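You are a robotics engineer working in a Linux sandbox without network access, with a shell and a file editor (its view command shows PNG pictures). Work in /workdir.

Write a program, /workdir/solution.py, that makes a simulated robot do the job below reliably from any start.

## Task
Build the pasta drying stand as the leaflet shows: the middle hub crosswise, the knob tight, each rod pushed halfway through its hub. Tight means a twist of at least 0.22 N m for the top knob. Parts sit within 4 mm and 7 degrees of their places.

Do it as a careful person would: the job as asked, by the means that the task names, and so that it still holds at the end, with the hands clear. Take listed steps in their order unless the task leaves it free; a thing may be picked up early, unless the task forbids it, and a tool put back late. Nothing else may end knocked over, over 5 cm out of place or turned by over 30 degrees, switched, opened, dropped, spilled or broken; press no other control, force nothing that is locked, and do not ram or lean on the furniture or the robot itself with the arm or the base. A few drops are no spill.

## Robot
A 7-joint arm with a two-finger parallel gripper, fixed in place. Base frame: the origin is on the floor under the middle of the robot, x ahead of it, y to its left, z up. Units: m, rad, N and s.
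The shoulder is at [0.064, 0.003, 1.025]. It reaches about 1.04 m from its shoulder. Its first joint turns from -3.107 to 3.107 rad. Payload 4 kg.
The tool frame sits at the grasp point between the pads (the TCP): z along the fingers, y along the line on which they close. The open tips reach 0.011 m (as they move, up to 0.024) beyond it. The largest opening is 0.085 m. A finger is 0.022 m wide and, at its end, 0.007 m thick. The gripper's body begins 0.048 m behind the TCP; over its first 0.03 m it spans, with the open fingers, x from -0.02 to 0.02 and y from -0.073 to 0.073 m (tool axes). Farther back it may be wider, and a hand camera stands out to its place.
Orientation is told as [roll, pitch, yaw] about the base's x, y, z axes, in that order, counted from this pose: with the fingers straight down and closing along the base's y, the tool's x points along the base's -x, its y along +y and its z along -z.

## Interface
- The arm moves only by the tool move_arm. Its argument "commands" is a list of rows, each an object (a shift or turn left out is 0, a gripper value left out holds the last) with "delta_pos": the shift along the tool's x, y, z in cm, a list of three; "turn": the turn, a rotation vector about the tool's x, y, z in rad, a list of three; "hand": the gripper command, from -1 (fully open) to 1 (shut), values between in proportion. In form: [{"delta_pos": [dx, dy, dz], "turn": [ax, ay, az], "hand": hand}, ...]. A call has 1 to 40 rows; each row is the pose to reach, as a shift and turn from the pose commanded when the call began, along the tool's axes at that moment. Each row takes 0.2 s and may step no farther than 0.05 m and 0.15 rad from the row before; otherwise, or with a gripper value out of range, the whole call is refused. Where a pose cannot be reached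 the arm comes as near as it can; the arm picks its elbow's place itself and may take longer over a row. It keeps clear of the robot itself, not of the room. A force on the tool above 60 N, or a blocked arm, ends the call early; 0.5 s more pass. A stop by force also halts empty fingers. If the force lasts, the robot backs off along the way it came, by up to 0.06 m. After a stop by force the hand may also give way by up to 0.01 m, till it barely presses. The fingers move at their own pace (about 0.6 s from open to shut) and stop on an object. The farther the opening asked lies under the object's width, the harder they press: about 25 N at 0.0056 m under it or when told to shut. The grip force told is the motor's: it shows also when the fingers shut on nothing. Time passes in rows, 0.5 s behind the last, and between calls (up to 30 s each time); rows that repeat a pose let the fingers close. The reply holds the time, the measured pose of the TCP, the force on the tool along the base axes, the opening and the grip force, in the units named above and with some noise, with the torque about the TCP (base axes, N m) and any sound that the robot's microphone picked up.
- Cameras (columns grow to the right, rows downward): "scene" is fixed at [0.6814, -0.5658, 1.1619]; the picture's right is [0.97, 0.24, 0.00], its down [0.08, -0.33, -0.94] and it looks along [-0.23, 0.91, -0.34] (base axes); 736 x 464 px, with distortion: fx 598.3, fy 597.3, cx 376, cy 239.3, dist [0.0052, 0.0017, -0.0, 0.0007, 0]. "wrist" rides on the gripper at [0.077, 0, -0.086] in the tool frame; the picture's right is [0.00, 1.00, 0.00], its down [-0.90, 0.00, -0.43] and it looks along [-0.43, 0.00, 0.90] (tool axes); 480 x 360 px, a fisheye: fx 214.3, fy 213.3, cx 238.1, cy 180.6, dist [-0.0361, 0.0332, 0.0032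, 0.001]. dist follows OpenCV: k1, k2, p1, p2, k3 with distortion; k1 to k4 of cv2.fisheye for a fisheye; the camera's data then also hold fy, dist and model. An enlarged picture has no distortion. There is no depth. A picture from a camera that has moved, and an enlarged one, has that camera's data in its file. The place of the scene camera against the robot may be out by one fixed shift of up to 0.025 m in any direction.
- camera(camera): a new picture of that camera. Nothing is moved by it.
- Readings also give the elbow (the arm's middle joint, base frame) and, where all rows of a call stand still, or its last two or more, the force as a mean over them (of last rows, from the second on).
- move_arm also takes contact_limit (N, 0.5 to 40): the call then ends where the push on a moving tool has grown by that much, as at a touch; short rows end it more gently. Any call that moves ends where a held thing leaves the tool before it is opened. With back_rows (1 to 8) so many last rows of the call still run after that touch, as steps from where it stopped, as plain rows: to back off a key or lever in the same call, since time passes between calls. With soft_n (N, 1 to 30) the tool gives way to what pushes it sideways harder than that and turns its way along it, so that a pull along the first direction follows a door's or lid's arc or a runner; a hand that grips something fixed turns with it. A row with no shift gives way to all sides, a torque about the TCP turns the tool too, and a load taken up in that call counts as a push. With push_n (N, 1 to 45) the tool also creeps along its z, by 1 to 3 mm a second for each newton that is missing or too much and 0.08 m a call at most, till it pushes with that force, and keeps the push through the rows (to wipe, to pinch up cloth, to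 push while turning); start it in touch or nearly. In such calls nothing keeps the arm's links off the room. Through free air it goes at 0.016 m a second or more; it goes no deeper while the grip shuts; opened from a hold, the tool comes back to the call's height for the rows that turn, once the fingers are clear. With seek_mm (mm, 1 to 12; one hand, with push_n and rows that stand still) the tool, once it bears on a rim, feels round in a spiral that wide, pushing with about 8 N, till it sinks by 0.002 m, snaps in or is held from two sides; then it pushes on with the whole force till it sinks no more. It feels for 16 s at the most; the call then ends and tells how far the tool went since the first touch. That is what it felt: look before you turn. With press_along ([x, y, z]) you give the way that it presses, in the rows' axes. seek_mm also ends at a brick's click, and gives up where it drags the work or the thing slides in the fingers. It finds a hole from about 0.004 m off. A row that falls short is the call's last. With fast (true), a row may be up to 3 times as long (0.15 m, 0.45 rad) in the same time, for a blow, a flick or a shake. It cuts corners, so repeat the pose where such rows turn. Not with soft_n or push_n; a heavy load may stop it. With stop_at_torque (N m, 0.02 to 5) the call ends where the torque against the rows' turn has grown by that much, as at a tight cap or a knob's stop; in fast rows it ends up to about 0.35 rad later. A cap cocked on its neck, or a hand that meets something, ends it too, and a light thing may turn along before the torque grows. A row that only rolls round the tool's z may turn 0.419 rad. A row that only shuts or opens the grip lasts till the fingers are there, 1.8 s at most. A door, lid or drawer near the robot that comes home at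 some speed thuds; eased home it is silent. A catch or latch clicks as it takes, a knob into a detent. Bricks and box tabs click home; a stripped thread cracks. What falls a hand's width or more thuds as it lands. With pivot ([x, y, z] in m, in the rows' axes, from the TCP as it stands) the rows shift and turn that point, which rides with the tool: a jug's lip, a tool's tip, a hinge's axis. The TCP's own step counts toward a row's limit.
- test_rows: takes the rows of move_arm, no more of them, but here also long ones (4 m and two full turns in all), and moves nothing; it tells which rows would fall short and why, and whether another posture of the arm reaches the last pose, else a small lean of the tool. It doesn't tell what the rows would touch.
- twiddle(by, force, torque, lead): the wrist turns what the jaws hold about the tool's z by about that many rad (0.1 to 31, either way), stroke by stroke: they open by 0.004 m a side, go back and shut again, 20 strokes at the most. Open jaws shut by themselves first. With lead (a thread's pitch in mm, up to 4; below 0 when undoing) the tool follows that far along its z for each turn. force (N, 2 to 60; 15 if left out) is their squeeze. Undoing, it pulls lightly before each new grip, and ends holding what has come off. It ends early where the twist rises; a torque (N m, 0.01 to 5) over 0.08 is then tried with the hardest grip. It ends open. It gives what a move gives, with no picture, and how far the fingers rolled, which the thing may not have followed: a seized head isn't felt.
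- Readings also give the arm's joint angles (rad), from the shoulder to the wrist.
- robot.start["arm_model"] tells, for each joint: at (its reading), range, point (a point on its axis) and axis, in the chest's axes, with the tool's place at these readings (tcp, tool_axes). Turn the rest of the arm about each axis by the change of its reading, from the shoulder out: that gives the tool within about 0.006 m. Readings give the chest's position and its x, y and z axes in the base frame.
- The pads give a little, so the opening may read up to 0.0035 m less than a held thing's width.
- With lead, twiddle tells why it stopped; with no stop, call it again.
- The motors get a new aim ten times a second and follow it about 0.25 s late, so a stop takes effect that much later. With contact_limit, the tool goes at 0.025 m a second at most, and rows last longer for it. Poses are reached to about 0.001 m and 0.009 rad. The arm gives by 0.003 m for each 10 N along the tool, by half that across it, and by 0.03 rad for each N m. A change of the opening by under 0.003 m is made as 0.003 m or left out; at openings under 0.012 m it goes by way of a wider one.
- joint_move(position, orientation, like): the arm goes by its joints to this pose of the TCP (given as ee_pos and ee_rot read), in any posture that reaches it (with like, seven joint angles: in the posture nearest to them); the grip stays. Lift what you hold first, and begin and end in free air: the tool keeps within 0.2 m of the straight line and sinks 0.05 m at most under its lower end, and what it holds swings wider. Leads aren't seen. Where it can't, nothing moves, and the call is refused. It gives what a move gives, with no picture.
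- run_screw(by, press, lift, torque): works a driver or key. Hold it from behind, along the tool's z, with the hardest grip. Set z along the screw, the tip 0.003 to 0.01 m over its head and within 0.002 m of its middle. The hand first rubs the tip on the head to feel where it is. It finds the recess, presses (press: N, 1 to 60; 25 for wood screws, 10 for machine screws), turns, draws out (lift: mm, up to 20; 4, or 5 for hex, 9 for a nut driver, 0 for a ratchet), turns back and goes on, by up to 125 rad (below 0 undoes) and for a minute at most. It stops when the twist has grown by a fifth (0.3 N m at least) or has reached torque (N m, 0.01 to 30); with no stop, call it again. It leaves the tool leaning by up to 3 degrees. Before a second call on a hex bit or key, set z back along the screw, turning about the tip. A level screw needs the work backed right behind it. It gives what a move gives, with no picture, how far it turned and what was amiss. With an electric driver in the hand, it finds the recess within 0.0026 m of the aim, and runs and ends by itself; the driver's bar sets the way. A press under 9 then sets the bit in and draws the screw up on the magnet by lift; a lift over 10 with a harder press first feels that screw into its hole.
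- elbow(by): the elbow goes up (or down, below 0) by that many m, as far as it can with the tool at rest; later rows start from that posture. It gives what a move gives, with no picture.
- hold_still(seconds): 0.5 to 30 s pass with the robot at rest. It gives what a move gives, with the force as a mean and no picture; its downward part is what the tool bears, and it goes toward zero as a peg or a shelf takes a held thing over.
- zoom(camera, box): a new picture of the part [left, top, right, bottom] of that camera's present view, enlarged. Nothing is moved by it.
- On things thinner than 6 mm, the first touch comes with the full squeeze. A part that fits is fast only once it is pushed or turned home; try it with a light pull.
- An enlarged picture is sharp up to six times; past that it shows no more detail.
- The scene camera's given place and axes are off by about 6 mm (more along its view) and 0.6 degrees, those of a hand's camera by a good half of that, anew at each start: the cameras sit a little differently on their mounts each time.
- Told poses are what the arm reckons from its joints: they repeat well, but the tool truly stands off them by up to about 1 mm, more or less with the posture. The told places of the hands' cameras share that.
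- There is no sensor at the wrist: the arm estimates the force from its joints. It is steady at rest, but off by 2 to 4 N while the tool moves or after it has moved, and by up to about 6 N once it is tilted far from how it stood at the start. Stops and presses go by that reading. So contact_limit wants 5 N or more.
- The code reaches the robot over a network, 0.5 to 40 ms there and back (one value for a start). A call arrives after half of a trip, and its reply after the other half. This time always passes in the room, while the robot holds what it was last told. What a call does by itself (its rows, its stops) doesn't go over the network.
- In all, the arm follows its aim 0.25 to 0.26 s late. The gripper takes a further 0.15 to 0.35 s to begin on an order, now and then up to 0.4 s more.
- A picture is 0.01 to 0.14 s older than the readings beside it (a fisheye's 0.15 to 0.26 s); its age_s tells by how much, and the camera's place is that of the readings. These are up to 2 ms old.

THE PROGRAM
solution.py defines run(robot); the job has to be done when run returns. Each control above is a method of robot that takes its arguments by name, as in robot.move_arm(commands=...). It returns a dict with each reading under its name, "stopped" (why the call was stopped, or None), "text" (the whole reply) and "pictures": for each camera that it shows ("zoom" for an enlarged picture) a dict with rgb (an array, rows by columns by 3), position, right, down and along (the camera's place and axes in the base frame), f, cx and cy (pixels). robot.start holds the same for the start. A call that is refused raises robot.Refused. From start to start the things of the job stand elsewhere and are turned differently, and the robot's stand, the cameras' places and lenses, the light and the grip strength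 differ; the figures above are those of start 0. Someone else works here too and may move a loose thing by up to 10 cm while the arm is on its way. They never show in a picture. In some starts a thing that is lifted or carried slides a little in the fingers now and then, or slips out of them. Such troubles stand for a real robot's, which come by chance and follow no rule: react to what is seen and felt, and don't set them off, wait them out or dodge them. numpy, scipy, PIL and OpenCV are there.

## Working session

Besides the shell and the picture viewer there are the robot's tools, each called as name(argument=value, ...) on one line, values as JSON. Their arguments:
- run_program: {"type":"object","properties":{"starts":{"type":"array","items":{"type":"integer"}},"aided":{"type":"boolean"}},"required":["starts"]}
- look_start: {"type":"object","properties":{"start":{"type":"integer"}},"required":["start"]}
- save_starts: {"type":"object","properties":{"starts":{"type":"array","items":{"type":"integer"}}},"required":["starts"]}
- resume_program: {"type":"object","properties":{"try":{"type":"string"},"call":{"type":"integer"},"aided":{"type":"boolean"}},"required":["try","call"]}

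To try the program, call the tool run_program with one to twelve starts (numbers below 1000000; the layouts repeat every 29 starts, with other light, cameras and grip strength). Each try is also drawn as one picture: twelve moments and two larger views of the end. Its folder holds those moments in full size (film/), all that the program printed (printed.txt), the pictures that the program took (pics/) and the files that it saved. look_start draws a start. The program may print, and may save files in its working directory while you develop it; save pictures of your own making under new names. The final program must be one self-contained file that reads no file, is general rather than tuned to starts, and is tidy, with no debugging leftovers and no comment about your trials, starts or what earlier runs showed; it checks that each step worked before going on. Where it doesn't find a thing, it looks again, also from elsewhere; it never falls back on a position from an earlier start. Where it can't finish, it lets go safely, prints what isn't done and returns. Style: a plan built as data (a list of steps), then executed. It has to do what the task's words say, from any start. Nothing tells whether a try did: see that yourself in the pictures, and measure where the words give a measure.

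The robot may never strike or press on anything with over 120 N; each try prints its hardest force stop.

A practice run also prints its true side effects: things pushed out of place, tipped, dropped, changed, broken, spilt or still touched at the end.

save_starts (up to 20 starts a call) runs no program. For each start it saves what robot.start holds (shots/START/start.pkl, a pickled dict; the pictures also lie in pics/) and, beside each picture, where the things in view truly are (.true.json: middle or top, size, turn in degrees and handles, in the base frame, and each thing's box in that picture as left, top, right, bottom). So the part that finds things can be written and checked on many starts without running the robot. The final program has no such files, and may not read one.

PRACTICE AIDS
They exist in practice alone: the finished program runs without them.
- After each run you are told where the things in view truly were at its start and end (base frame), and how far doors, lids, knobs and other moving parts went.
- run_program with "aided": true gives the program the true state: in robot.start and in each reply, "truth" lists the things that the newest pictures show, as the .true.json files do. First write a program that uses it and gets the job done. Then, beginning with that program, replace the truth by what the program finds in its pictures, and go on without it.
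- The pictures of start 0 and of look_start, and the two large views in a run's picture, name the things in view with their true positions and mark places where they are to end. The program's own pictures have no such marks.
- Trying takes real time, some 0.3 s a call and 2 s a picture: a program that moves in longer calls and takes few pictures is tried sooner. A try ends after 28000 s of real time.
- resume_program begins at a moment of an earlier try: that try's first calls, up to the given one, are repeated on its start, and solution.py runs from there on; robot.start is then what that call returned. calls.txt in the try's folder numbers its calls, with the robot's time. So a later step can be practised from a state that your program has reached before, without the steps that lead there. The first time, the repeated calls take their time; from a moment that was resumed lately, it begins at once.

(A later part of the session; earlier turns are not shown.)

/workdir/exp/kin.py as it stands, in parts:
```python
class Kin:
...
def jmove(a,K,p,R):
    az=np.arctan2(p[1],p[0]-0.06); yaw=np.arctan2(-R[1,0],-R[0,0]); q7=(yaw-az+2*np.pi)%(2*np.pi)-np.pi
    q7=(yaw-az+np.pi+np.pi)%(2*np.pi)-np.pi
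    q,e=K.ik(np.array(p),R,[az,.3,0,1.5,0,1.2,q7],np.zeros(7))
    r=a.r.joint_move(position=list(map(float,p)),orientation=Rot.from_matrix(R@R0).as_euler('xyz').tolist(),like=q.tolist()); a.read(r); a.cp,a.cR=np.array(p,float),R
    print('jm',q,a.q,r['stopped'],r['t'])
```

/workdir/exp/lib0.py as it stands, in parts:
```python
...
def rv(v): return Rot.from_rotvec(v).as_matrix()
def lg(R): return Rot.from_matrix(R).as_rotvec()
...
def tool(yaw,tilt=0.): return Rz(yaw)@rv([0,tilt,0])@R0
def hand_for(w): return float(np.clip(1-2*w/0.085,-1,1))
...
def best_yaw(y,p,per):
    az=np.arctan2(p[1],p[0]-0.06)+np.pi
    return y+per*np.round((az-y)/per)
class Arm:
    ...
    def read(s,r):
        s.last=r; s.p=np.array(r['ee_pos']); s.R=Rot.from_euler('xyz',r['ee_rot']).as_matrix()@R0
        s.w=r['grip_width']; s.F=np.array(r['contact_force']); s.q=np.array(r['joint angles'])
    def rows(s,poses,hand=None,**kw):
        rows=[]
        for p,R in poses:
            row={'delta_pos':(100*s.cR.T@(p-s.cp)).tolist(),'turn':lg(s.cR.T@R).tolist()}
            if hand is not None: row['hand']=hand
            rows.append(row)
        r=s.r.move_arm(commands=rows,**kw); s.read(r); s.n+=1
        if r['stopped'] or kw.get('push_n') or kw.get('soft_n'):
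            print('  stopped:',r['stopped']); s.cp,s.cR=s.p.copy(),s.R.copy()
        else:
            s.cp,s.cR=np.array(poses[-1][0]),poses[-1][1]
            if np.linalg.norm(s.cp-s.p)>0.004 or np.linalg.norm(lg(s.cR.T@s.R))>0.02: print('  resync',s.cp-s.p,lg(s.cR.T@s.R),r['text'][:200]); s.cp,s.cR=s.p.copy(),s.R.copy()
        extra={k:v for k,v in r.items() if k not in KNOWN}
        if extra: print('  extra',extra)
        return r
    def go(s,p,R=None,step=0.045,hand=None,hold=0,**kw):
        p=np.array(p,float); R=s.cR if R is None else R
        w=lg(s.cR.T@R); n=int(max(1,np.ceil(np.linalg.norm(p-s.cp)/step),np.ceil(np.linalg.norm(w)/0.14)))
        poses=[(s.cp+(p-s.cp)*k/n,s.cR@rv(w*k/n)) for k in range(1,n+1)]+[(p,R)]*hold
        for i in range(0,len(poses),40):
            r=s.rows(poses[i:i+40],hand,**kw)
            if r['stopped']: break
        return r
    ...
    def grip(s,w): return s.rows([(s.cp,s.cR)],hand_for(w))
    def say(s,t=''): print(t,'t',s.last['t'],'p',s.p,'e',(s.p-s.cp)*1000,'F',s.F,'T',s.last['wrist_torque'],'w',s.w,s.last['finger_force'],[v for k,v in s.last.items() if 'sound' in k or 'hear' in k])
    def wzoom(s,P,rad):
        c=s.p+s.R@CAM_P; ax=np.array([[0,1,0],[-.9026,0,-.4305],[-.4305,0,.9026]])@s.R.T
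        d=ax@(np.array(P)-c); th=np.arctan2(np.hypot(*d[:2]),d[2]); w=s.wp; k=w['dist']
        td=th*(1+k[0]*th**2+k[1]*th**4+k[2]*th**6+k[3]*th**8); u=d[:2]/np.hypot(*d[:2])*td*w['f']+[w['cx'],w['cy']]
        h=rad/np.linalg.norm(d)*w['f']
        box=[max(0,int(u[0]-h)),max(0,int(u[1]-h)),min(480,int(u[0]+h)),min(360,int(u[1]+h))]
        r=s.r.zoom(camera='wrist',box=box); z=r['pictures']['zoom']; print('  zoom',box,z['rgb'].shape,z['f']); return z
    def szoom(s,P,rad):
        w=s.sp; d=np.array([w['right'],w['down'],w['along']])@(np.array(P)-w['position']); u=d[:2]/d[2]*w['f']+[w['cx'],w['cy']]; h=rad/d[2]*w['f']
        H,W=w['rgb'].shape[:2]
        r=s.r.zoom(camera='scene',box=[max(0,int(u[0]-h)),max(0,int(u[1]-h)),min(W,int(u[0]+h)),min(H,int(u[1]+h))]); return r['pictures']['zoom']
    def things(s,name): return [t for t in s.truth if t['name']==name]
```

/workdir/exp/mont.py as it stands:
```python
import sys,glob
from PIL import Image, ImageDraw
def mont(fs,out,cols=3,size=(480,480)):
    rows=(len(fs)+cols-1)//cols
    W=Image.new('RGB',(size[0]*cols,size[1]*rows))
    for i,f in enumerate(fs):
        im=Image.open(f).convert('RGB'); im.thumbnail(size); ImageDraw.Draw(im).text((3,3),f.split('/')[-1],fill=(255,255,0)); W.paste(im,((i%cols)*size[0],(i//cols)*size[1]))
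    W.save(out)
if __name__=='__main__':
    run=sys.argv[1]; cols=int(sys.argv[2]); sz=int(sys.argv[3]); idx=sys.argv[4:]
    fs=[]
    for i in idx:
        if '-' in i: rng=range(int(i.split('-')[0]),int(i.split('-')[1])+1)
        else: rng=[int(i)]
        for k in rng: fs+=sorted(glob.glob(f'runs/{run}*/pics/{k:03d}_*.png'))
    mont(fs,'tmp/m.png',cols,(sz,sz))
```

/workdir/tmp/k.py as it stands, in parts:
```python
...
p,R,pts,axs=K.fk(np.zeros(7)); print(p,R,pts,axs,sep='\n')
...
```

View /workdir/runs/006_start0/film.png

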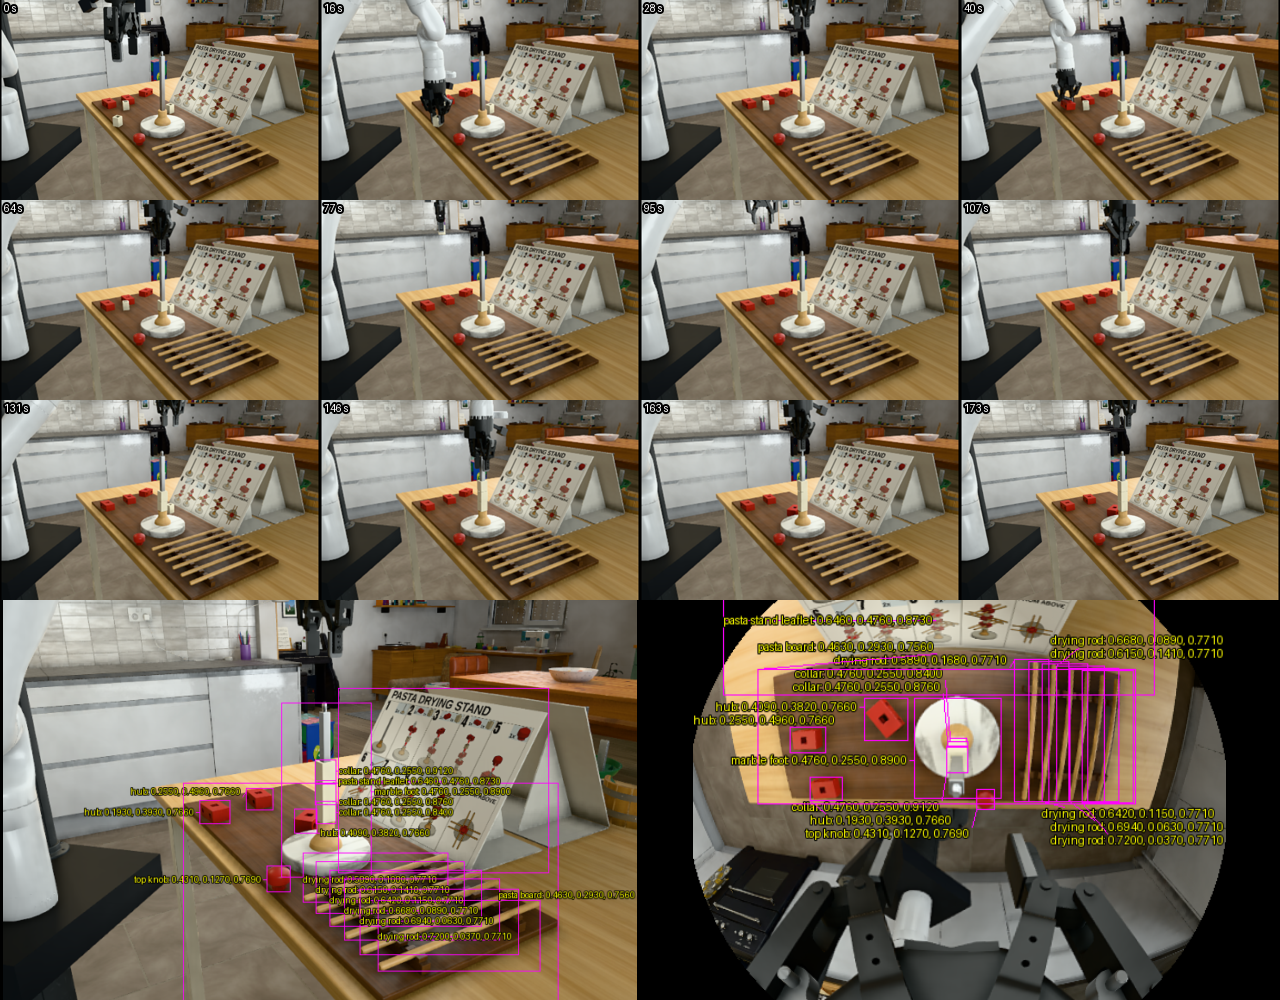

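```bash
cd /workdir; grep -v "^ee_\|^contact_f\|^wrist_t\|^grip_w\|^finger_f\|^joint\|^elbow\|^chest\|^t:\|extra {'stopped\|^mean\|^the tool\|^stopped" runs/006_start0/printed.txt | cut -c1-170 | sed -n 62,88p; python3 exp/mont.py 006 3 480 11 12 14 19 34 22
```

```text
open t 126.3 p [0.479  0.2559 1.0515] e [ 0.6 -1.5 -0.8] F [0.1 0.1 0.7] T [0.01, -0.06, -0.04] w 0.0595 0.0 []
{'mean force': [0.06, 0.06, 0.68]}
pre t 133.9 p [0.4677 0.4069 0.7848] e [ 0.7 -2.1 -1.2] F [0.9 0.7 0.4] T [-0.03, 0.05, 0.12] w 0.0509 0.1 []
  extra {'mean force': [0.62, 0.46, 0.41]}
grip t 135.1 p [0.4675 0.4067 0.7853] e [ 0.5 -2.3 -0.7] F [0.2 0.4 0.2] T [-0.07, 0.03, 0.04] w 0.0259 24.9 []
lift t 137.1 p [0.4671 0.4076 1.0997] e [ 0.1 -1.4 -0.3] F [0.5 0.7 0.7] T [-0.18, 0.07, 0.08] w 0.0259 25.0 []
over t 139.6 p [0.4753 0.2532 1.0508] e [ 0.3 -1.8 -0.2] F [0.4 0.8 0.2] T [-0.2, 0.04, 0.13] w 0.0259 24.6 []
down t 141.5 p [0.4747 0.2531 1.0269] e [-0.3 -1.9 -0.1] F [-0.5  0.2  2.5] T [-0.09, 0.34, 0.17] w 0.0259 24.4 []
deep t 144.1 p [0.4744 0.2527 0.9901] e [-0.3 -0.4  0.1] F [-2.   2.3  2.3] T [-0.09, 0.07, 0.15] w 0.0259 25.0 []
  extra {'mean force': [-0.22, 1.13, 1.23]}
open t 145.2 p [0.4752 0.251  0.9895] e [ 0.5 -2.1 -0.5] F [0.2 0.5 0.8] T [-0.1, -0.01, 0.01] w 0.0461 0.1 []
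{'mean force': [0.2, 0.52, 0.91]}
  resync [-0.0299  0.0612  0.0027] [-0.0021  0.0019  0.078 ] t: 150.4
  extra {'out of reach, approached as far as the arm can': 'row 8 (row 8: joint 6 at its end (1 is at the shoulder); short by 0.023 m and 0.017 rad)'}
pre t 154.0 p [0.2982 0.6126 0.7784] e [ 0.2 -0.4  0.4] F [ 0.4  0.5 -0.6] T [0.04, 0.02, 0.0] w 0.0648 0.0 []
  extra {'mean force': [0.45, 0.6, -0.92]}
grip t 155.6 p [0.2979 0.6126 0.7785] e [-0.1 -0.4  0.5] F [ 0.7  0.7 -0.7] T [-0.03, 0.01, 0.03] w 0.0401 24.8 []
  resync [0.0001 0.0008 0.0542] [-0.002 -0.     0.003] t: 157.8
  extra {'out of reach, approached as far as the arm can': 'row 7 (row 7: joint 4, 6 at its end (1 is at the shoulder); short by 0.014 m and 0.0 rad)'}
lift t 157.8 p [0.2979 0.6122 1.0458] e [0. 0. 0.] F [ 1.8  0.1 -0.3] T [0.08, 0.18, -0.03] w 0.0401 24.7 []
  stopped: stopped in row 8: the held thing left the tool; the commanded pose is now the measured one
  extra {'heard': 'thud', 'stopped in row 8': 'the held thing left the tool; the commanded pose is now the measured one'}
  resync [ 0.0026 -0.0058 -0.0082] [ 0.0091  0.01   -0.0108] t: 161.9
over t 161.9 p [0.4724 0.2608 1.0512] e [0. 0. 0.] F [-2.4  7.5 14.6] T [-0.08, 0.43, 0.09] w 0.0 19.5 []
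  stopped: stopped in row 3: the force on the tool changed by as much as was asked; the commanded pose now lies on the row's line, as far along as the tool got
down t 162.9 p [0.4729 0.2607 1.0522] e [0. 0. 0.] F [1.3 1.2 3.2] T [-0.01, 0.36, -0.02] w 0.0 19.4 []
  stopped: stopped in row 3: it sank and bears again, or is held from two sides; the commanded pose is now the measured one
```

View /workdir/tmp/m.png

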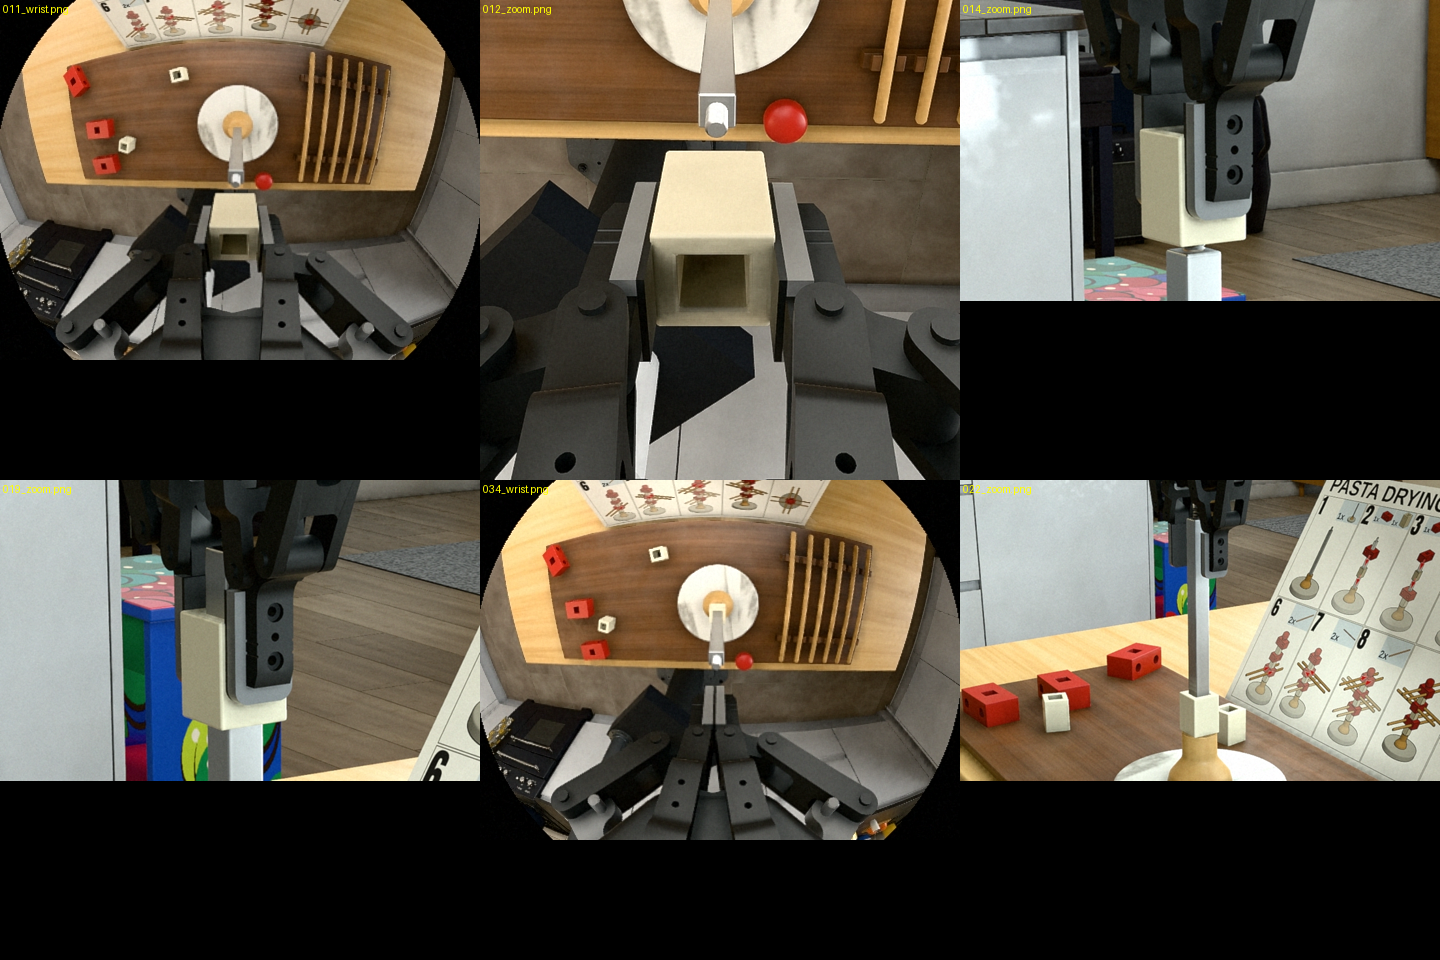

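```bash
cd /workdir; cat > exp/e3.py <<'E'
def refresh(a,P,rad):
    c=a.r.camera(camera='wrist'); a.truth=c['truth']; a.wzoom(P,rad)
def near(a,name,P):
    return min(a.things(name),key=lambda t:np.linalg.norm(np.array(t['centre'])-P))
def run(robot):
    t0=time.time()
    a=Arm(robot); K=Kin(robot.start); D=np.radians; T=-D(20)
    all0=a.truth
    foot=a.things('marble foot')[0]; f=np.array(foot['centre']); fy=best_yaw(D(foot['yaw']),f,np.pi/2)
    a.go([a.p[0],a.p[1],1.12]); 
    jmove(a,K,[0.33,0.27,1.13],tool(D(225),0))
    a.go([0.38,0.32,1.13],tool(D(225),-T)); print('tilt check',a.R[:,2]); T=-T if a.R[0,2]>0 else T
    robot.camera(camera='wrist')
    cols=[t for t in all0 if t['name']=='collar']; hubs=[t for t in all0 if t['name']=='hub']
    order=[cols[0],hubs[0],cols[1],hubs[1],cols[2],hubs[2]]
    for k,t in enumerate(order):
      name=t['name']; c=np.array(t['centre']); H=t['size'][2]; w=t['size'][1]
      for attempt in range(3):
        y=best_yaw(D(t['yaw']),c,np.pi/2 if name=='collar' else np.pi); R=tool(y,T)
        a.go([c[0],c[1],1.08],R,hand=hand_for(w+0.025))
        for i in range(2):
            a.go([c[0],c[1],c[2]+0.06],R); refresh(a,c,0.05); t=near(a,name,c); c0=c; c=np.array(t['centre'])
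            y=best_yaw(D(t['yaw']),c,np.pi/2 if name=='collar' else np.pi); R=tool(y,T)
            if np.linalg.norm(c-c0)<0.003: break
            print('MOVED',name,c-c0)
        zg=c[2]+H/2-0.003
        a.go([c[0],c[1],zg+0.03],R); a.go([c[0],c[1],zg],R,step=0.015)
        a.rows([(a.cp,a.cR)],1.0); a.say('grip '+name); off=a.R.T@(c-a.p)
        r=a.go([c[0],c[1],0.84],R)
        Rp=tool(fy+(np.pi/2 if k==3 else 0),T); back=-tool(fy+(np.pi/2 if k==3 else 0))[:,0]
        if not r['stopped']: r=a.go([c[0],c[1],1.08],R)
        if not r['stopped']: r=a.go(np.array([f[0],f[1],1.075])+0.045*back,Rp)
        if r['stopped']:
            print('SLIPPED',name,a.p); a.go([a.p[0],a.p[1],1.08],hand=-1); refresh(a,c,0.1); c=np.array([a.p[0],a.p[1],0.77]); t=near(a,name,c); c=np.array(t['centre']); print(t); continue
        R=Rp; refresh(a,a.p+[0,0,-0.03]-0.02*back,0.055); f=np.array(a.things('marble foot')[0]['centre'])
        tgt=np.array([f[0],f[1],1.013+H/2])-R@off
        a.go(tgt+[0,0,0.02],R,step=0.02)
        for dz in (0.012,0.006,0.002):
            e=tgt-a.p; e[2]=0; p=a.cp+e; p[2]=tgt[2]+dz; a.go(p,R); print('   lat',(a.p-tgt)*1000)
        r=a.go(a.cp-[0,0,0.012],R,step=0.003,contact_limit=5); a.say('down')
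        if r['stopped']:
            r=a.rows([(a.cp,a.cR)]*3,push_n=6,seek_mm=3,press_along=(a.cR.T@[0,0,-1]).tolist()); a.say('seek')
        r=a.go([a.cp[0],a.cp[1],0.99 if k<5 else 1.008],step=0.005,contact_limit=8); a.say('deep')
        r=a.grip(w+0.012)
        a.go([f[0],f[1],1.10],R); break
    # knob
    t=[t for t in all0 if t['name']=='top knob'][0]; c=np.array(t['centre']); R=tool(D(225))
    a.go([c[0],c[1],1.10],R,hand=hand_for(0.06)); R=tool(D(225+70)); a.go([c[0],c[1],1.10],R)
    a.go([c[0],c[1],0.83],R); refresh(a,c,0.04); c=np.array(near(a,'top knob',c)['centre'])
    a.go([c[0],c[1],0.83],R); a.go([c[0],c[1],0.778],R,step=0.015); a.rows([(a.cp,a.cR)],1.0); a.say('grip knob'); off=c-a.p
    a.go([c[0],c[1],1.085],R); a.go([f[0],f[1],1.085],R); refresh(a,a.p+[0,0,-0.03],0.055); print(a.things('hub'))
    f=np.array(a.things('marble foot')[0]['centre'])
    a.go([f[0]-off[0],f[1]-off[1],1.06],R); r=a.go([f[0]-off[0],f[1]-off[1],1.04],R,step=0.003,contact_limit=5); a.say('knob down'); a.szoom(a.p,0.05)
    print('real',time.time()-t0,a.n)
    for i in range(3):
        r=robot.twiddle(by=25,force=15,torque=0.3,lead=1.25); a.read(r); print(r['text']); a.szoom(a.p,0.05)
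        if r['stopped']: break
    print('real',time.time()-t0,a.n)
E
sed -i "s/print('  zoom',box,z\['rgb'\].shape,z\['f'\]); //; s/if extra: print('  extra',extra)/extra={k:v for k,v in extra.items() if not k.startswith('stopped') and k!='mean force'}\n        if extra: print('  extra',extra)/; s/,r\['text'\]\[:200\])/)/" exp/lib0.py
cat exp/lib0.py exp/kin.py exp/e3.py > solution.py
python3 - <<'E'
import json,numpy as np,cv2
for n in ('054','057','060'):
    im=cv2.imread(f'/workdir/runs/005_start0/pics/{n}_zoom.png'); cv2.imwrite(f'/workdir/tmp/h{n}.png',im)
E
```

```text
(no output)
```

run_program(starts=[2,5,6], aided=true)

```text
start 2: the program ran to its end; ended at 364 s after 151 calls; force stops 0; side effects: none; picture: runs/007_start2/film.png
truly, at the start (base frame, m): marble foot middle [0.466, 0.326, 0.89], turned -134.0 degrees; collar middle [0.275, 0.561, 0.77], turned 28.0 degrees; hub middle [0.137, 0.466, 0.766], turned -40.0 degrees; collar middle [0.175, 0.378, 0.77], turned 43.0 degrees; hub middle [0.201, 0.529, 0.766], turned -46.0 degrees; collar middle [0.334, 0.551, 0.77], turned -25.0 degrees; hub middle [0.219, 0.621, 0.766], turned 9.0 degrees; drying rod middle [0.537, 0.21, 0.771], turned -45.0 degrees; drying rod middle [0.563, 0.184, 0.771], turned -45.0 degrees; drying rod middle [0.589, 0.157, 0.771], turned -45.0 degrees; drying rod middle [0.615, 0.131, 0.771], turned -45.0 degrees; drying rod middle [0.641, 0.104, 0.771], turned -45.0 degrees; drying rod middle [0.667, 0.078, 0.771], turned -45.0 degrees; top knob middle [0.279, 0.271, 0.769], turned 106.0 degrees
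truly, at the end (base frame, m): marble foot middle [0.466, 0.326, 0.89], turned -134.0 degrees; collar middle [0.466, 0.326, 0.968], turned 42.0 degrees; hub middle [0.466, 0.326, 0.872], turned -138.0 degrees; collar middle [0.466, 0.325, 0.904], turned 44.0 degrees; hub middle [0.467, 0.326, 0.936], turned -45.0 degrees; collar middle [0.466, 0.325, 0.84], turned -44.0 degrees; hub middle [0.466, 0.326, 1.0], turned 40.0 degrees; drying rod middle [0.537, 0.21, 0.771], turned -45.0 degrees; drying rod middle [0.563, 0.184, 0.771], turned -45.0 degrees; drying rod middle [0.589, 0.157, 0.771], turned -45.0 degrees; drying rod middle [0.615, 0.131, 0.771], turned -45.0 degrees; drying rod middle [0.641, 0.104, 0.771], turned -45.0 degrees; drying rod middle [0.667, 0.078, 0.771], turned -45.0 degrees; top knob middle [0.466, 0.326, 1.031], turned 56.0 degrees; pasta board middle [0.412, 0.337, 0.756], turned -45.0 degrees; pasta stand leaflet middle [0.611, 0.512, 0.873], turned -45.0 degrees
2   ]
   lat [0.2391 0.6807 0.8   ]
down t 142.7 p [0.4662 0.3261 1.027 ] e [ 0.0566  0.4227 -0.5   ] F [ 0.3 -0.8  2.2] T [-0.06, 0.3, -0.11] w 0.04 37.2 []
deep t 144.0 p [0.4663 0.3262 1.0102] e [0.1566 0.5227 2.2   ] F [-0.8 -0.9  7.8] T [0.05, 0.29, -0.21] w 0.04 37.9 []
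grip knob t 156.0 p [0.2789 0.2707 0.7772] e [-0.1 -0.3 -0.8] F [ 0.1 -0.8  1.4] T [0.24, 0.01, -0.17] w 0.0372 37.5 []
[{'name': 'hub', 'centre': [0.466, 0.326, 0.872], 'size': [0.066, 0.04, 0.028], 'yaw': -138.0, 'tilt': 0, 'foot_top_z': [0.858, 0.886]}, {'name': 'hub', 'centre': [0.467, 0.326, 0.936], 'size': [0.066, 0.04, 0.028], 'yaw': -44.0, 'tilt': 0, 'foot_top_z': [0.922, 0.95]}, {'name': 'hub', 'centre': [0.467, 0.326, 1.0], 'size': [0.066, 0.04, 0.028], 'yaw': 46.0, 'tilt': 0, 'foot_top_z': [0.986, 1.014]}]
  stopped: stopped in row 7: the force on the tool changed by as much as was asked; the commanded pose now lies on the row's line, as far along as the tool got
knob down t 162.9 p [0.4662 0.3254 1.0462] e [0. 0. 0.] F [ 0.8 -2.8  1.1] T [0.33, 0.08, 0.08] w 0.0372 37.6 []
real 166.56774711608887 110
t: 229.1
ee_pos: [0.4652, 0.3255, 1.0437]
ee_rot: [0.012, 0.004, 0.433]
contact_force: [1.0, -0.7, 1.8]
mean force: [1.02, -0.7, 1.82]
wrist_torque: [0.07, 0.21, -0.12]
grip_width: 0.0544
finger_force: 0.1
joint angles: [1.098, 0.592, 0.819, 1.196, -0.433, 1.525, -3.058]
elbow: [0.175, 0.209, 1.3719]
chest position: [-0.0, -0.0, 1.0248]
chest axes: [[1.0, 0.0, 0.0], [0.0, 1.0, 0.0], [0.0, 0.0, 1.0]]
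fingers rolled: 17.279
strokes: 6
t: 288.9
ee_pos: [0.4666, 0.3259, 1.0413]
ee_rot: [0.005, 0.006, -0.033]
contact_force: [1.1, -1.0, 1.1]
mean force: [1.02, -0.92, 1.23]
wrist_torque: [0.01, 0.35, -0.04]
grip_width: 0.0544
finger_force: 0.0
joint angles: [1.274, 1.056, 1.864, 1.204, -1.159, 2.002, -3.081]
elbow: [0.1809, 0.349, 1.227]
chest position: [-0.0, -0.0, 1.0248]
chest axes: [[1.0, 0.0, 0.0], [0.0, 1.0, 0.0], [0.0, 0.0, 1.0]]
fingers rolled: 9.442
strokes: 5
t: 363.7
ee_pos: [0.4655, 0.3261, 1.0367]
ee_rot: [-0.008, -0.012, 2.12]
contact_force: [0.1, -0.7, 1.3]
mean force: [0.26, -0.98, 1.39]
wrist_torque: [0.17, 0.22, 0.03]
grip_width: 0.0544
finger_force: 0.1
joint angles: [1.019, 0.552, 0.635, 1.222, -0.332, 1.457, -1.443]
elbow: [0.183, 0.1871, 1.381]
chest position: [-0.0, -0.0, 1.0248]
chest axes: [[1.0, 0.0, 0.0], [0.0, 1.0, 0.0], [0.0, 0.0, 1.0]]
fingers rolled: 11.1
strokes: 7
stopped: the twist at the wrist rose to the torque asked for
real 441.9678897857666 110

start 5: the program ran to its end; ended at 351 s after 145 calls; force stops 0; side effects: none; picture: runs/007_start5/film.png
truly, at the start (base frame, m): marble foot middle [0.364, 0.424, 0.89], turned 178.0 degrees; collar middle [0.034, 0.559, 0.77], turned 164.0 degrees; hub middle [0.097, 0.5, 0.766], turned -40.0 degrees; collar middle [0.325, 0.235, 0.77], turned -171.0 degrees; hub middle [0.161, 0.564, 0.766], turned -46.0 degrees; collar middle [0.237, 0.52, 0.77], turned -130.0 degrees; hub middle [0.219, 0.702, 0.766], turned 167.0 degrees; drying rod middle [0.499, 0.248, 0.771], turned -45.0 degrees; drying rod middle [0.525, 0.222, 0.771], turned -45.0 degrees; drying rod middle [0.552, 0.195, 0.771], turned -45.0 degrees; drying rod middle [0.578, 0.169, 0.771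], turned -45.0 degrees; drying rod middle [0.604, 0.143, 0.771], turned -45.0 degrees; drying rod middle [0.63, 0.117, 0.771], turned -45.0 degrees; top knob middle [0.215, 0.343, 0.769], turned 93.0 degrees; pasta board middle [0.373, 0.373, 0.756], turned -45.0 degrees
truly, at the end (base frame, m): marble foot middle [0.364, 0.424, 0.89], turned 178.0 degrees; collar middle [0.364, 0.424, 0.84], turned 178.0 degrees; hub middle [0.364, 0.424, 0.872], turned -92.0 degrees; collar middle [0.364, 0.424, 0.904], turned -92.0 degrees; hub middle [0.364, 0.424, 0.936], turned -2.0 degrees; collar middle [0.364, 0.424, 0.968], turned -92.0 degrees; hub middle [0.364, 0.423, 1.0], turned 88.0 degrees; drying rod middle [0.499, 0.248, 0.771], turned -45.0 degrees; drying rod middle [0.525, 0.222, 0.771], turned -45.0 degrees; drying rod middle [0.552, 0.195, 0.771], turned -45.0 degrees; drying rod middle [0.578, 0.169, 0.771], turned -45.0 degrees; drying rod middle [0.604, 0.143, 0.771], turned -45.0 degrees; drying rod middle [0.63, 0.117, 0.771], turned -45.0 degrees; top knob middle [0.364, 0.424, 1.031], turned 75.0 degrees; pasta board middle [0.373, 0.373, 0.756], turned -45.0 degrees; pasta stand leaflet middle [0.611, 0.512, 0.873], turned -45.0 degrees
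19  2.3   ]
down t 150.0 p [0.3643 0.4241 1.0285] e [ 0.4697 -0.7124  0.4   ] F [ 0.3  0.7 -0.8] T [-0.02, -0.17, 0.26] w 0.0399 36.3 []
deep t 151.5 p [0.3638 0.4241 1.0107] e [-0.0303 -0.7124  2.7   ] F [ 1.1 -0.2  3.4] T [-0.23, 0.01, 0.18] w 0.0399 36.3 []
grip knob t 165.5 p [0.2144 0.3427 0.7786] e [-0.6 -0.3  0.6] F [ 0.  -0.9 -0.7] T [0.12, -0.14, 0.25] w 0.0376 37.1 []
[{'name': 'hub', 'centre': [0.364, 0.424, 0.872], 'size': [0.066, 0.04, 0.028], 'yaw': -92.0, 'tilt': 0, 'foot_top_z': [0.858, 0.886]}, {'name': 'hub', 'centre': [0.364, 0.424, 0.936], 'size': [0.066, 0.04, 0.028], 'yaw': -2.0, 'tilt': 0, 'foot_top_z': [0.922, 0.95]}, {'name': 'hub', 'centre': [0.364, 0.423, 1.0], 'size': [0.066, 0.04, 0.028], 'yaw': 88.0, 'tilt': 0, 'foot_top_z': [0.986, 1.014]}]
  stopped: stopped in row 6: the force on the tool changed by as much as was asked; the commanded pose now lies on the row's line, as far along as the tool got
knob down t 171.2 p [0.3642 0.4232 1.0478] e [0. 0. 0.] F [-1.  -0.3  0.4] T [-0.03, -0.41, 0.12] w 0.0376 36.9 []
real 172.83182001113892 108
t: 237.0
ee_pos: [0.3638, 0.4231, 1.0458]
ee_rot: [0.007, -0.01, 1.128]
contact_force: [-1.6, 1.1, 0.2]
mean force: [-1.5, 1.21, 0.12]
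wrist_torque: [-0.18, -0.29, 0.09]
grip_width: 0.0545
finger_force: 0.1
joint angles: [1.145, 0.52, 0.367, 1.185, -0.19, 1.461, -2.817]
elbow: [0.152, 0.1899, 1.3891]
chest position: [-0.0001, -0.0, 1.0248]
chest axes: [[1.0, 0.0, 0.0], [0.0, 1.0, 0.0], [0.0, 0.0, 1.0]]
fingers rolled: 16.581
strokes: 6
t: 297.1
ee_pos: [0.3638, 0.4233, 1.0448]
ee_rot: [-0.005, -0.016, 1.12]
contact_force: [0.0, -0.5, -0.4]
mean force: [-0.11, -0.59, -0.56]
wrist_torque: [0.06, -0.23, 0.16]
grip_width: 0.0545
finger_force: 0.1
joint angles: [1.148, 0.513, 0.356, 1.197, -0.173, 1.443, -2.836]
elbow: [0.151, 0.188, 1.39]
chest position: [-0.0001, -0.0, 1.0248]
chest axes: [[1.0, 0.0, 0.0], [0.0, 1.0, 0.0], [0.0, 0.0, 1.0]]
fingers rolled: 12.566
strokes: 5
t: 350.6
ee_pos: [0.3639, 0.4237, 1.0439]
ee_rot: [-0.004, 0.001, 2.667]
contact_force: [-0.1, 0.2, -2.2]
mean force: [-0.12, 0.21, -2.22]
wrist_torque: [0.0, -0.19, 0.02]
grip_width: 0.0545
finger_force: 0.0
joint angles: [0.955, 0.517, 0.016, 1.173, -0.007, 1.447, -1.415]
elbow: [0.1842, 0.1671, 1.3909]
chest position: [-0.0001, -0.0, 1.0248]
chest axes: [[1.0, 0.0, 0.0], [0.0, 1.0, 0.0], [0.0, 0.0, 1.0]]
fingers rolled: 8.744
strokes: 5
stopped: the twist at the wrist rose to the torque asked for
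real 415.2941961288452 108

start 6: the program ran to its end; ended at 371 s after 149 calls; force stops 0; side effects: none; picture: runs/007_start6/film.png
truly, at the start (base frame, m): marble foot middle [0.482, 0.235, 0.89], turned 137.0 degrees; collar middle [0.323, 0.281, 0.77], turned -62.0 degrees; hub middle [0.152, 0.385, 0.766], turned -40.0 degrees; collar middle [0.345, 0.175, 0.77], turned -88.0 degrees; hub middle [0.216, 0.449, 0.766], turned -46.0 degrees; collar middle [0.337, 0.566, 0.77], turned 166.0 degrees; hub middle [0.166, 0.537, 0.766], turned -91.0 degrees; drying rod middle [0.554, 0.132, 0.771], turned -45.0 degrees; drying rod middle [0.58, 0.106, 0.771], turned -45.0 degrees; drying rod middle [0.606, 0.08, 0.771], turned -45.0 degrees; drying rod middle [0.632, 0.054, 0.771], turned -45.0 degrees; drying rod middle [0.658, 0.028, 0.771], turned -45.0 degrees; drying rod middle [0.684, 0.001, 0.771], turned -45.0 degrees; top knob middle [0.382, 0.089, 0.769], turned 146.0 degrees; pasta stand leaflet middle [0.611, 0.441, 0.873], turned -45.0 degrees; pasta board middle [0.428, 0.258, 0.756], turned -45.0 degrees
truly, at the end (base frame, m): marble foot middle [0.481, 0.236, 0.89], turned 137.0 degrees; collar middle [0.481, 0.236, 0.84], turned -44.0 degrees; hub middle [0.482, 0.236, 0.872], turned -137.0 degrees; collar middle [0.482, 0.236, 0.904], turned -44.0 degrees; hub middle [0.481, 0.236, 0.936], turned -45.0 degrees; collar middle [0.482, 0.236, 0.968], turned 137.0 degrees; hub middle [0.482, 0.236, 1.0], turned -133.0 degrees; drying rod middle [0.554, 0.132, 0.771], turned -45.0 degrees; drying rod middle [0.58, 0.106, 0.771], turned -45.0 degrees; drying rod middle [0.606, 0.08, 0.771], turned -45.0 degrees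; drying rod middle [0.632, 0.054, 0.771], turned -45.0 degrees; drying rod middle [0.658, 0.028, 0.771], turned -45.0 degrees; drying rod middle [0.684, 0.001, 0.771], turned -45.0 degrees; top knob middle [0.481, 0.236, 1.031], turned -115.0 degrees; pasta board middle [0.428, 0.258, 0.756], turned -45.0 degrees; pasta stand leaflet middle [0.611, 0.441, 0.873], turned -45.0 degrees
.2   ]
   lat [-0.2926 -0.1604  5.    ]
   lat [0.1074 0.0396 1.3   ]
down t 155.9 p [0.4816 0.2358 1.0265] e [ 0.8295  1.1583 -1.4   ] F [ 2.2 -0.6 -1. ] T [-0.02, 0.26, -0.07] w 0.04 22.7 []
deep t 157.2 p [0.4814 0.2358 1.0108] e [0.6295 1.1583 2.8   ] F [ 3.2 -0.9  5.2] T [-0.21, 0.53, -0.04] w 0.04 23.0 []
grip knob t 170.2 p [0.3828 0.0898 0.7762] e [ 0.8  0.8 -1.8] F [ 2.6 -0.7  1.5] T [-0.01, 0.26, 0.17] w 0.0368 23.1 []
[{'name': 'hub', 'centre': [0.482, 0.236, 0.872], 'size': [0.066, 0.04, 0.028], 'yaw': -137.0, 'tilt': 0, 'foot_top_z': [0.858, 0.886]}, {'name': 'hub', 'centre': [0.481, 0.236, 0.936], 'size': [0.066, 0.04, 0.028], 'yaw': -45.0, 'tilt': 0, 'foot_top_z': [0.922, 0.95]}, {'name': 'hub', 'centre': [0.481, 0.236, 1.0], 'size': [0.066, 0.04, 0.028], 'yaw': -133.0, 'tilt': 0, 'foot_top_z': [0.986, 1.014]}]
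  stopped: stopped in row 5: the force on the tool changed by as much as was asked; the commanded pose now lies on the row's line, as far along as the tool got
knob down t 177.2 p [0.4839 0.2375 1.0516] e [0. 0. 0.] F [ 2.   1.5 -0.2] T [-0.33, 0.32, 0.14] w 0.0368 22.9 []
real 178.55495715141296 110
t: 246.8
ee_pos: [0.4826, 0.2357, 1.0507]
ee_rot: [-0.009, -0.012, 0.099]
contact_force: [0.6, -0.5, -2.4]
mean force: [0.56, -0.58, -2.38]
wrist_torque: [-0.09, 0.02, -0.02]
grip_width: 0.0547
finger_force: 0.1
joint angles: [1.178, 0.62, 1.229, 1.337, -0.571, 1.557, -3.061]
elbow: [0.164, 0.2271, 1.364]
chest position: [-0.0, -0.0001, 1.0249]
chest axes: [[1.0, 0.0, 0.0], [0.0, 1.0, 0.0], [0.0, 0.0, 1.0]]
fingers rolled: 17.628
strokes: 6
t: 309.2
ee_pos: [0.4816, 0.2361, 1.0491]
ee_rot: [-0.019, -0.012, 0.105]
contact_force: [2.8, -0.8, -1.4]
mean force: [2.73, -0.64, -1.4]
wrist_torque: [0.03, 0.48, -0.11]
grip_width: 0.0547
finger_force: 0.1
joint angles: [1.187, 0.625, 1.234, 1.339, -0.565, 1.555, -3.06]
elbow: [0.1632, 0.2289, 1.3618]
chest position: [-0.0, -0.0001, 1.0249]
chest axes: [[1.0, 0.0, 0.0], [0.0, 1.0, 0.0], [0.0, 0.0, 1.0]]
fingers rolled: 12.566
strokes: 5
t: 371.2
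ee_pos: [0.4817, 0.2361, 1.047]
ee_rot: [-0.025, -0.004, 0.112]
contact_force: [2.0, 0.1, -0.3]
mean force: [2.04, -0.02, -0.28]
wrist_torque: [-0.07, 0.33, 0.06]
grip_width: 0.0547
finger_force: 0.0
joint angles: [1.176, 0.628, 1.218, 1.332, -0.559, 1.56, -3.058]
elbow: [0.166, 0.229, 1.3618]
chest position: [-0.0, -0.0001, 1.0249]
chest axes: [[1.0, 0.0, 0.0], [0.0, 1.0, 0.0], [0.0, 0.0, 1.0]]
fingers rolled: 12.566
strokes: 5
real 447.88259625434875 110
```

```bash
cd /workdir; for s in 2 5 6; do echo == $s; grep "MOVED\|SLIPPED\|seek t\|resync\|out of reach\|tilt check\|^{'name" runs/007_start$s/printed.txt | cut -c1-200; done; grep "lat" runs/007_start5/printed.txt | head -12; ls runs/007_start2/pics | grep png | tr '\n' ' '
```

```text
== 2
tilt check [ 0.2388  0.2408 -0.9407]
MOVED collar [ 0.059 -0.01   0.   ]
MOVED collar [-0.033 -0.055  0.   ]
== 5
tilt check [ 0.2385  0.2358 -0.9421]
  resync [-0.0332  0.0647 -0.0045] [-0.1121 -0.0005  0.2999]
  extra {'out of reach, approached as far as the arm can': 'row 8 (row 8: joint 4 at its end (1 is at the shoulder); short by 0.011 m and 0.052 rad)'}
  resync [0.0012 0.0023 0.2104] [-0.0084 -0.0001 -0.0018]
  extra {'out of reach, approached as far as the arm can': 'row 1 (row 1: joint 4 at its end (1 is at the shoulder); short by 0.011 m and 0.0 rad)'}
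== 6
tilt check [ 0.2418  0.2391 -0.9404]
MOVED collar [0.02  0.004 0.001]
MOVED collar [ 0.047  0.012 -0.001]
  resync [ 0.0003 -0.0004 -0.0043] [-0.0004  0.0049  0.0011]
  resync [-0.0006  0.0008  0.0044] [ 0.0013 -0.003   0.0019]
seek t 38.4 p [0.4816 0.2341 0.9606] e [0. 0. 0.] F [ 2.8  0.6 -0.1] T [-0.07, 0.32, 0.0] w 0.0259 22.3 []
   lat [ 0.4083 -0.0033 12.0002]
   lat [-0.5917 -0.0033  6.0002]
   lat [ 0.5083 -0.5033  1.8002]
   lat [ 0.2729 -0.5567 11.901 ]
   lat [0.7729 0.1433 6.101 ]
   lat [-0.7271 -0.1567  1.801 ]
   lat [-0.2157  0.5676 11.9998]
   lat [ 0.2843 -0.8324  6.3998]
   lat [0.2843 0.5676 2.4998]
   lat [-0.4603 -0.7002 11.7   ]
   lat [0.2397 0.5998 5.9   ]
   lat [-0.4603 -0.4002  2.5   ]
000_scene.png 000_wrist.png 005_wrist.png 009_wrist.png 010_zoom.png 012_wrist.png 013_zoom.png 021_wrist.png 022_zoom.png 036_wrist.png 037_zoom.png 046_wrist.png 047_zoom.png 060_wrist.png 061_zoom.png 069_wrist.png 070_zoom.png 084_wrist.png 085_zoom.png 093_wrist.png 094_zoom.png 107_wrist.png 108_zoom.png 111_wrist.png 112_zoom.png 120_wrist.png 121_zoom.png 134_wrist.png 135_zoom.png 143_wrist.png 144_zoom.png 158_wrist.png 159_zoom.png 166_wrist.png 167_zoom.png 170_zoom.png 173_zoom.png 176_zoom.png 179_zoom.png 
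```

```bash
cd /workdir; tail -4 runs/007_start2/calls.txt; cat > exp/e4.py <<'E'
def rod_exp(a,robot,k,side,rodi,rods,hubs):
    D=np.radians; T=-D(20)
    c=np.array(rods[rodi]['centre']); v=np.array([np.cos(D(45)),np.sin(D(45)),0]); R=tool(D(225),T)
    g=c+0.02*v
    a.go([a.p[0],a.p[1],1.10]); a.go([g[0],g[1],1.10],R,hand=hand_for(0.03)); a.go(g+[0,0,0.08],R); robot.camera(camera='wrist'); a.wzoom(g+0.1*v,0.04)
    a.go(g+[0,0,0.012],R,step=0.02); a.say('prerod'); a.rows([(a.cp,a.cR)],1.0); a.say('rod grip'); tip=a.R.T@(c+0.14*v-a.p); ax=a.R.T@v
    robot.camera(camera='wrist'); a.wzoom(c+0.1*v,0.04)
    h=hubs[k]; hc=np.array(h['centre']); y=D(h['yaw'])+np.pi/2
    d=np.array([np.cos(y),np.sin(y),0]); 
    if d@np.array([0.7,0.7,0])+0.8*d@np.array([-0.7,0.7,0])<0: d=-d
    n=np.array([-d[1],d[0],0]); R2=tool(np.arctan2(d[1],d[0])+np.pi,T)
    mouth=hc+side*0.02*n-0.02*d
    P=lambda s: mouth+s*d-R2@tip
    a.go([g[0],g[1],0.85],R); p=P(-0.05); a.go([p[0],p[1],0.85],R2); a.go(p,R2); a.go(P(-0.012),R2); a.say('hover'); robot.camera(camera='wrist'); a.wzoom(mouth-0.02*d,0.05); a.szoom(mouth,0.06)
    e=mouth-(a.p+a.R@tip); e-=d*(e@d); print('tip err',e*1000); 
    r=a.go(P(0.012)+e*0.7,R2,step=0.003,contact_limit=5); a.say('in'); a.wzoom(mouth-0.02*d,0.05); a.szoom(mouth,0.06)
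    r=a.go(a.cp+0.028*d,step=0.005,contact_limit=6); a.say('in2'); a.szoom(mouth,0.12)
    a.grip(0.02); a.say('open'); a.szoom(mouth,0.2)
    for st in range(2):
        a.go(a.cp-0.06*d); a.rows([(a.cp,a.cR)],1.0); a.say('regrip'); a.go(a.cp+0.06*d,step=0.01,contact_limit=8); a.say('push'); a.grip(0.02)
    robot.camera(camera='wrist')
    a.go(a.cp-0.04*a.R[:,2]); a.go(a.cp-0.05*d); c=robot.camera(camera='wrist'); print([(t['centre'],t['yaw'],t['tilt']) for t in c['truth'] if t['name'] in('drying rod','marble foot','hub')])
def run(robot):
    a=Arm.__new__(Arm); a.r=robot; a.read(robot.start); a.cp,a.cR=a.p.copy(),a.R.copy(); a.n=0
    a.wp=robot.camera(camera='wrist')['pictures']['wrist']; c=robot.camera(camera='scene'); a.sp=c['pictures']['scene']; a.truth=c['truth']
    def st(): 
        c=robot.camera(camera='wrist'); print('    ',[(t['name'],t['centre'],t['yaw']) for t in c['truth'] if t['name'] in('marble foot','top knob')])
    st(); a.say('open')
    for i in range(3): a.rows([(a.cp,a.cR@rv([0,0,0.05]))]); a.say('free')
    a.rows([(a.cp,a.cR)],1.0); a.say('shut')
    for i in range(9):
        a.rows([(a.cp,a.cR@rv([0,0,0.02]))]*3); print(i,a.last['ee_rot'],a.last['wrist_torque'],a.F)
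        if i%3==2: st()
    for i in range(3):
        a.rows([(a.cp,a.cR@rv([0,0,0.06]))]*3); print(i,a.last['ee_rot'],a.last['wrist_torque'],a.F); st()
    a.grip(0.06); a.go(a.cp+[0,0,0.06]); a.say('up')
    a.cR=a.R.copy(); a.cp=a.p.copy(); a.go(a.cp+[0,0,0.01],tool(np.radians(225),-0.35))
    for i,d in enumerate([0,0,0,.3,.3,.3,.3,.3,.3,-.3,-.3,-.3,-.3,-.3,-.3,0,0]):
        a.rows([(a.cp+[d/1000,0,0],a.cR)]); print(d,(a.p-a.cp)*1000,lg(a.R@a.cR.T)*1000)
    a.truth=robot.camera(camera='scene')['truth']
    rods=a.things('drying rod'); hubs=sorted(a.things('hub'),key=lambda t:t['centre'][2])
    rod_exp(a,robot,0,1,5,rods,hubs)
    rod_exp(a,robot,0,-1,4,rods,hubs)
E
cat exp/lib0.py exp/kin.py exp/e4.py > solution.py
```

```text
148 288.9 s twiddle
149 288.9 s zoom
150 363.7 s twiddle
151 363.7 s zoom
```

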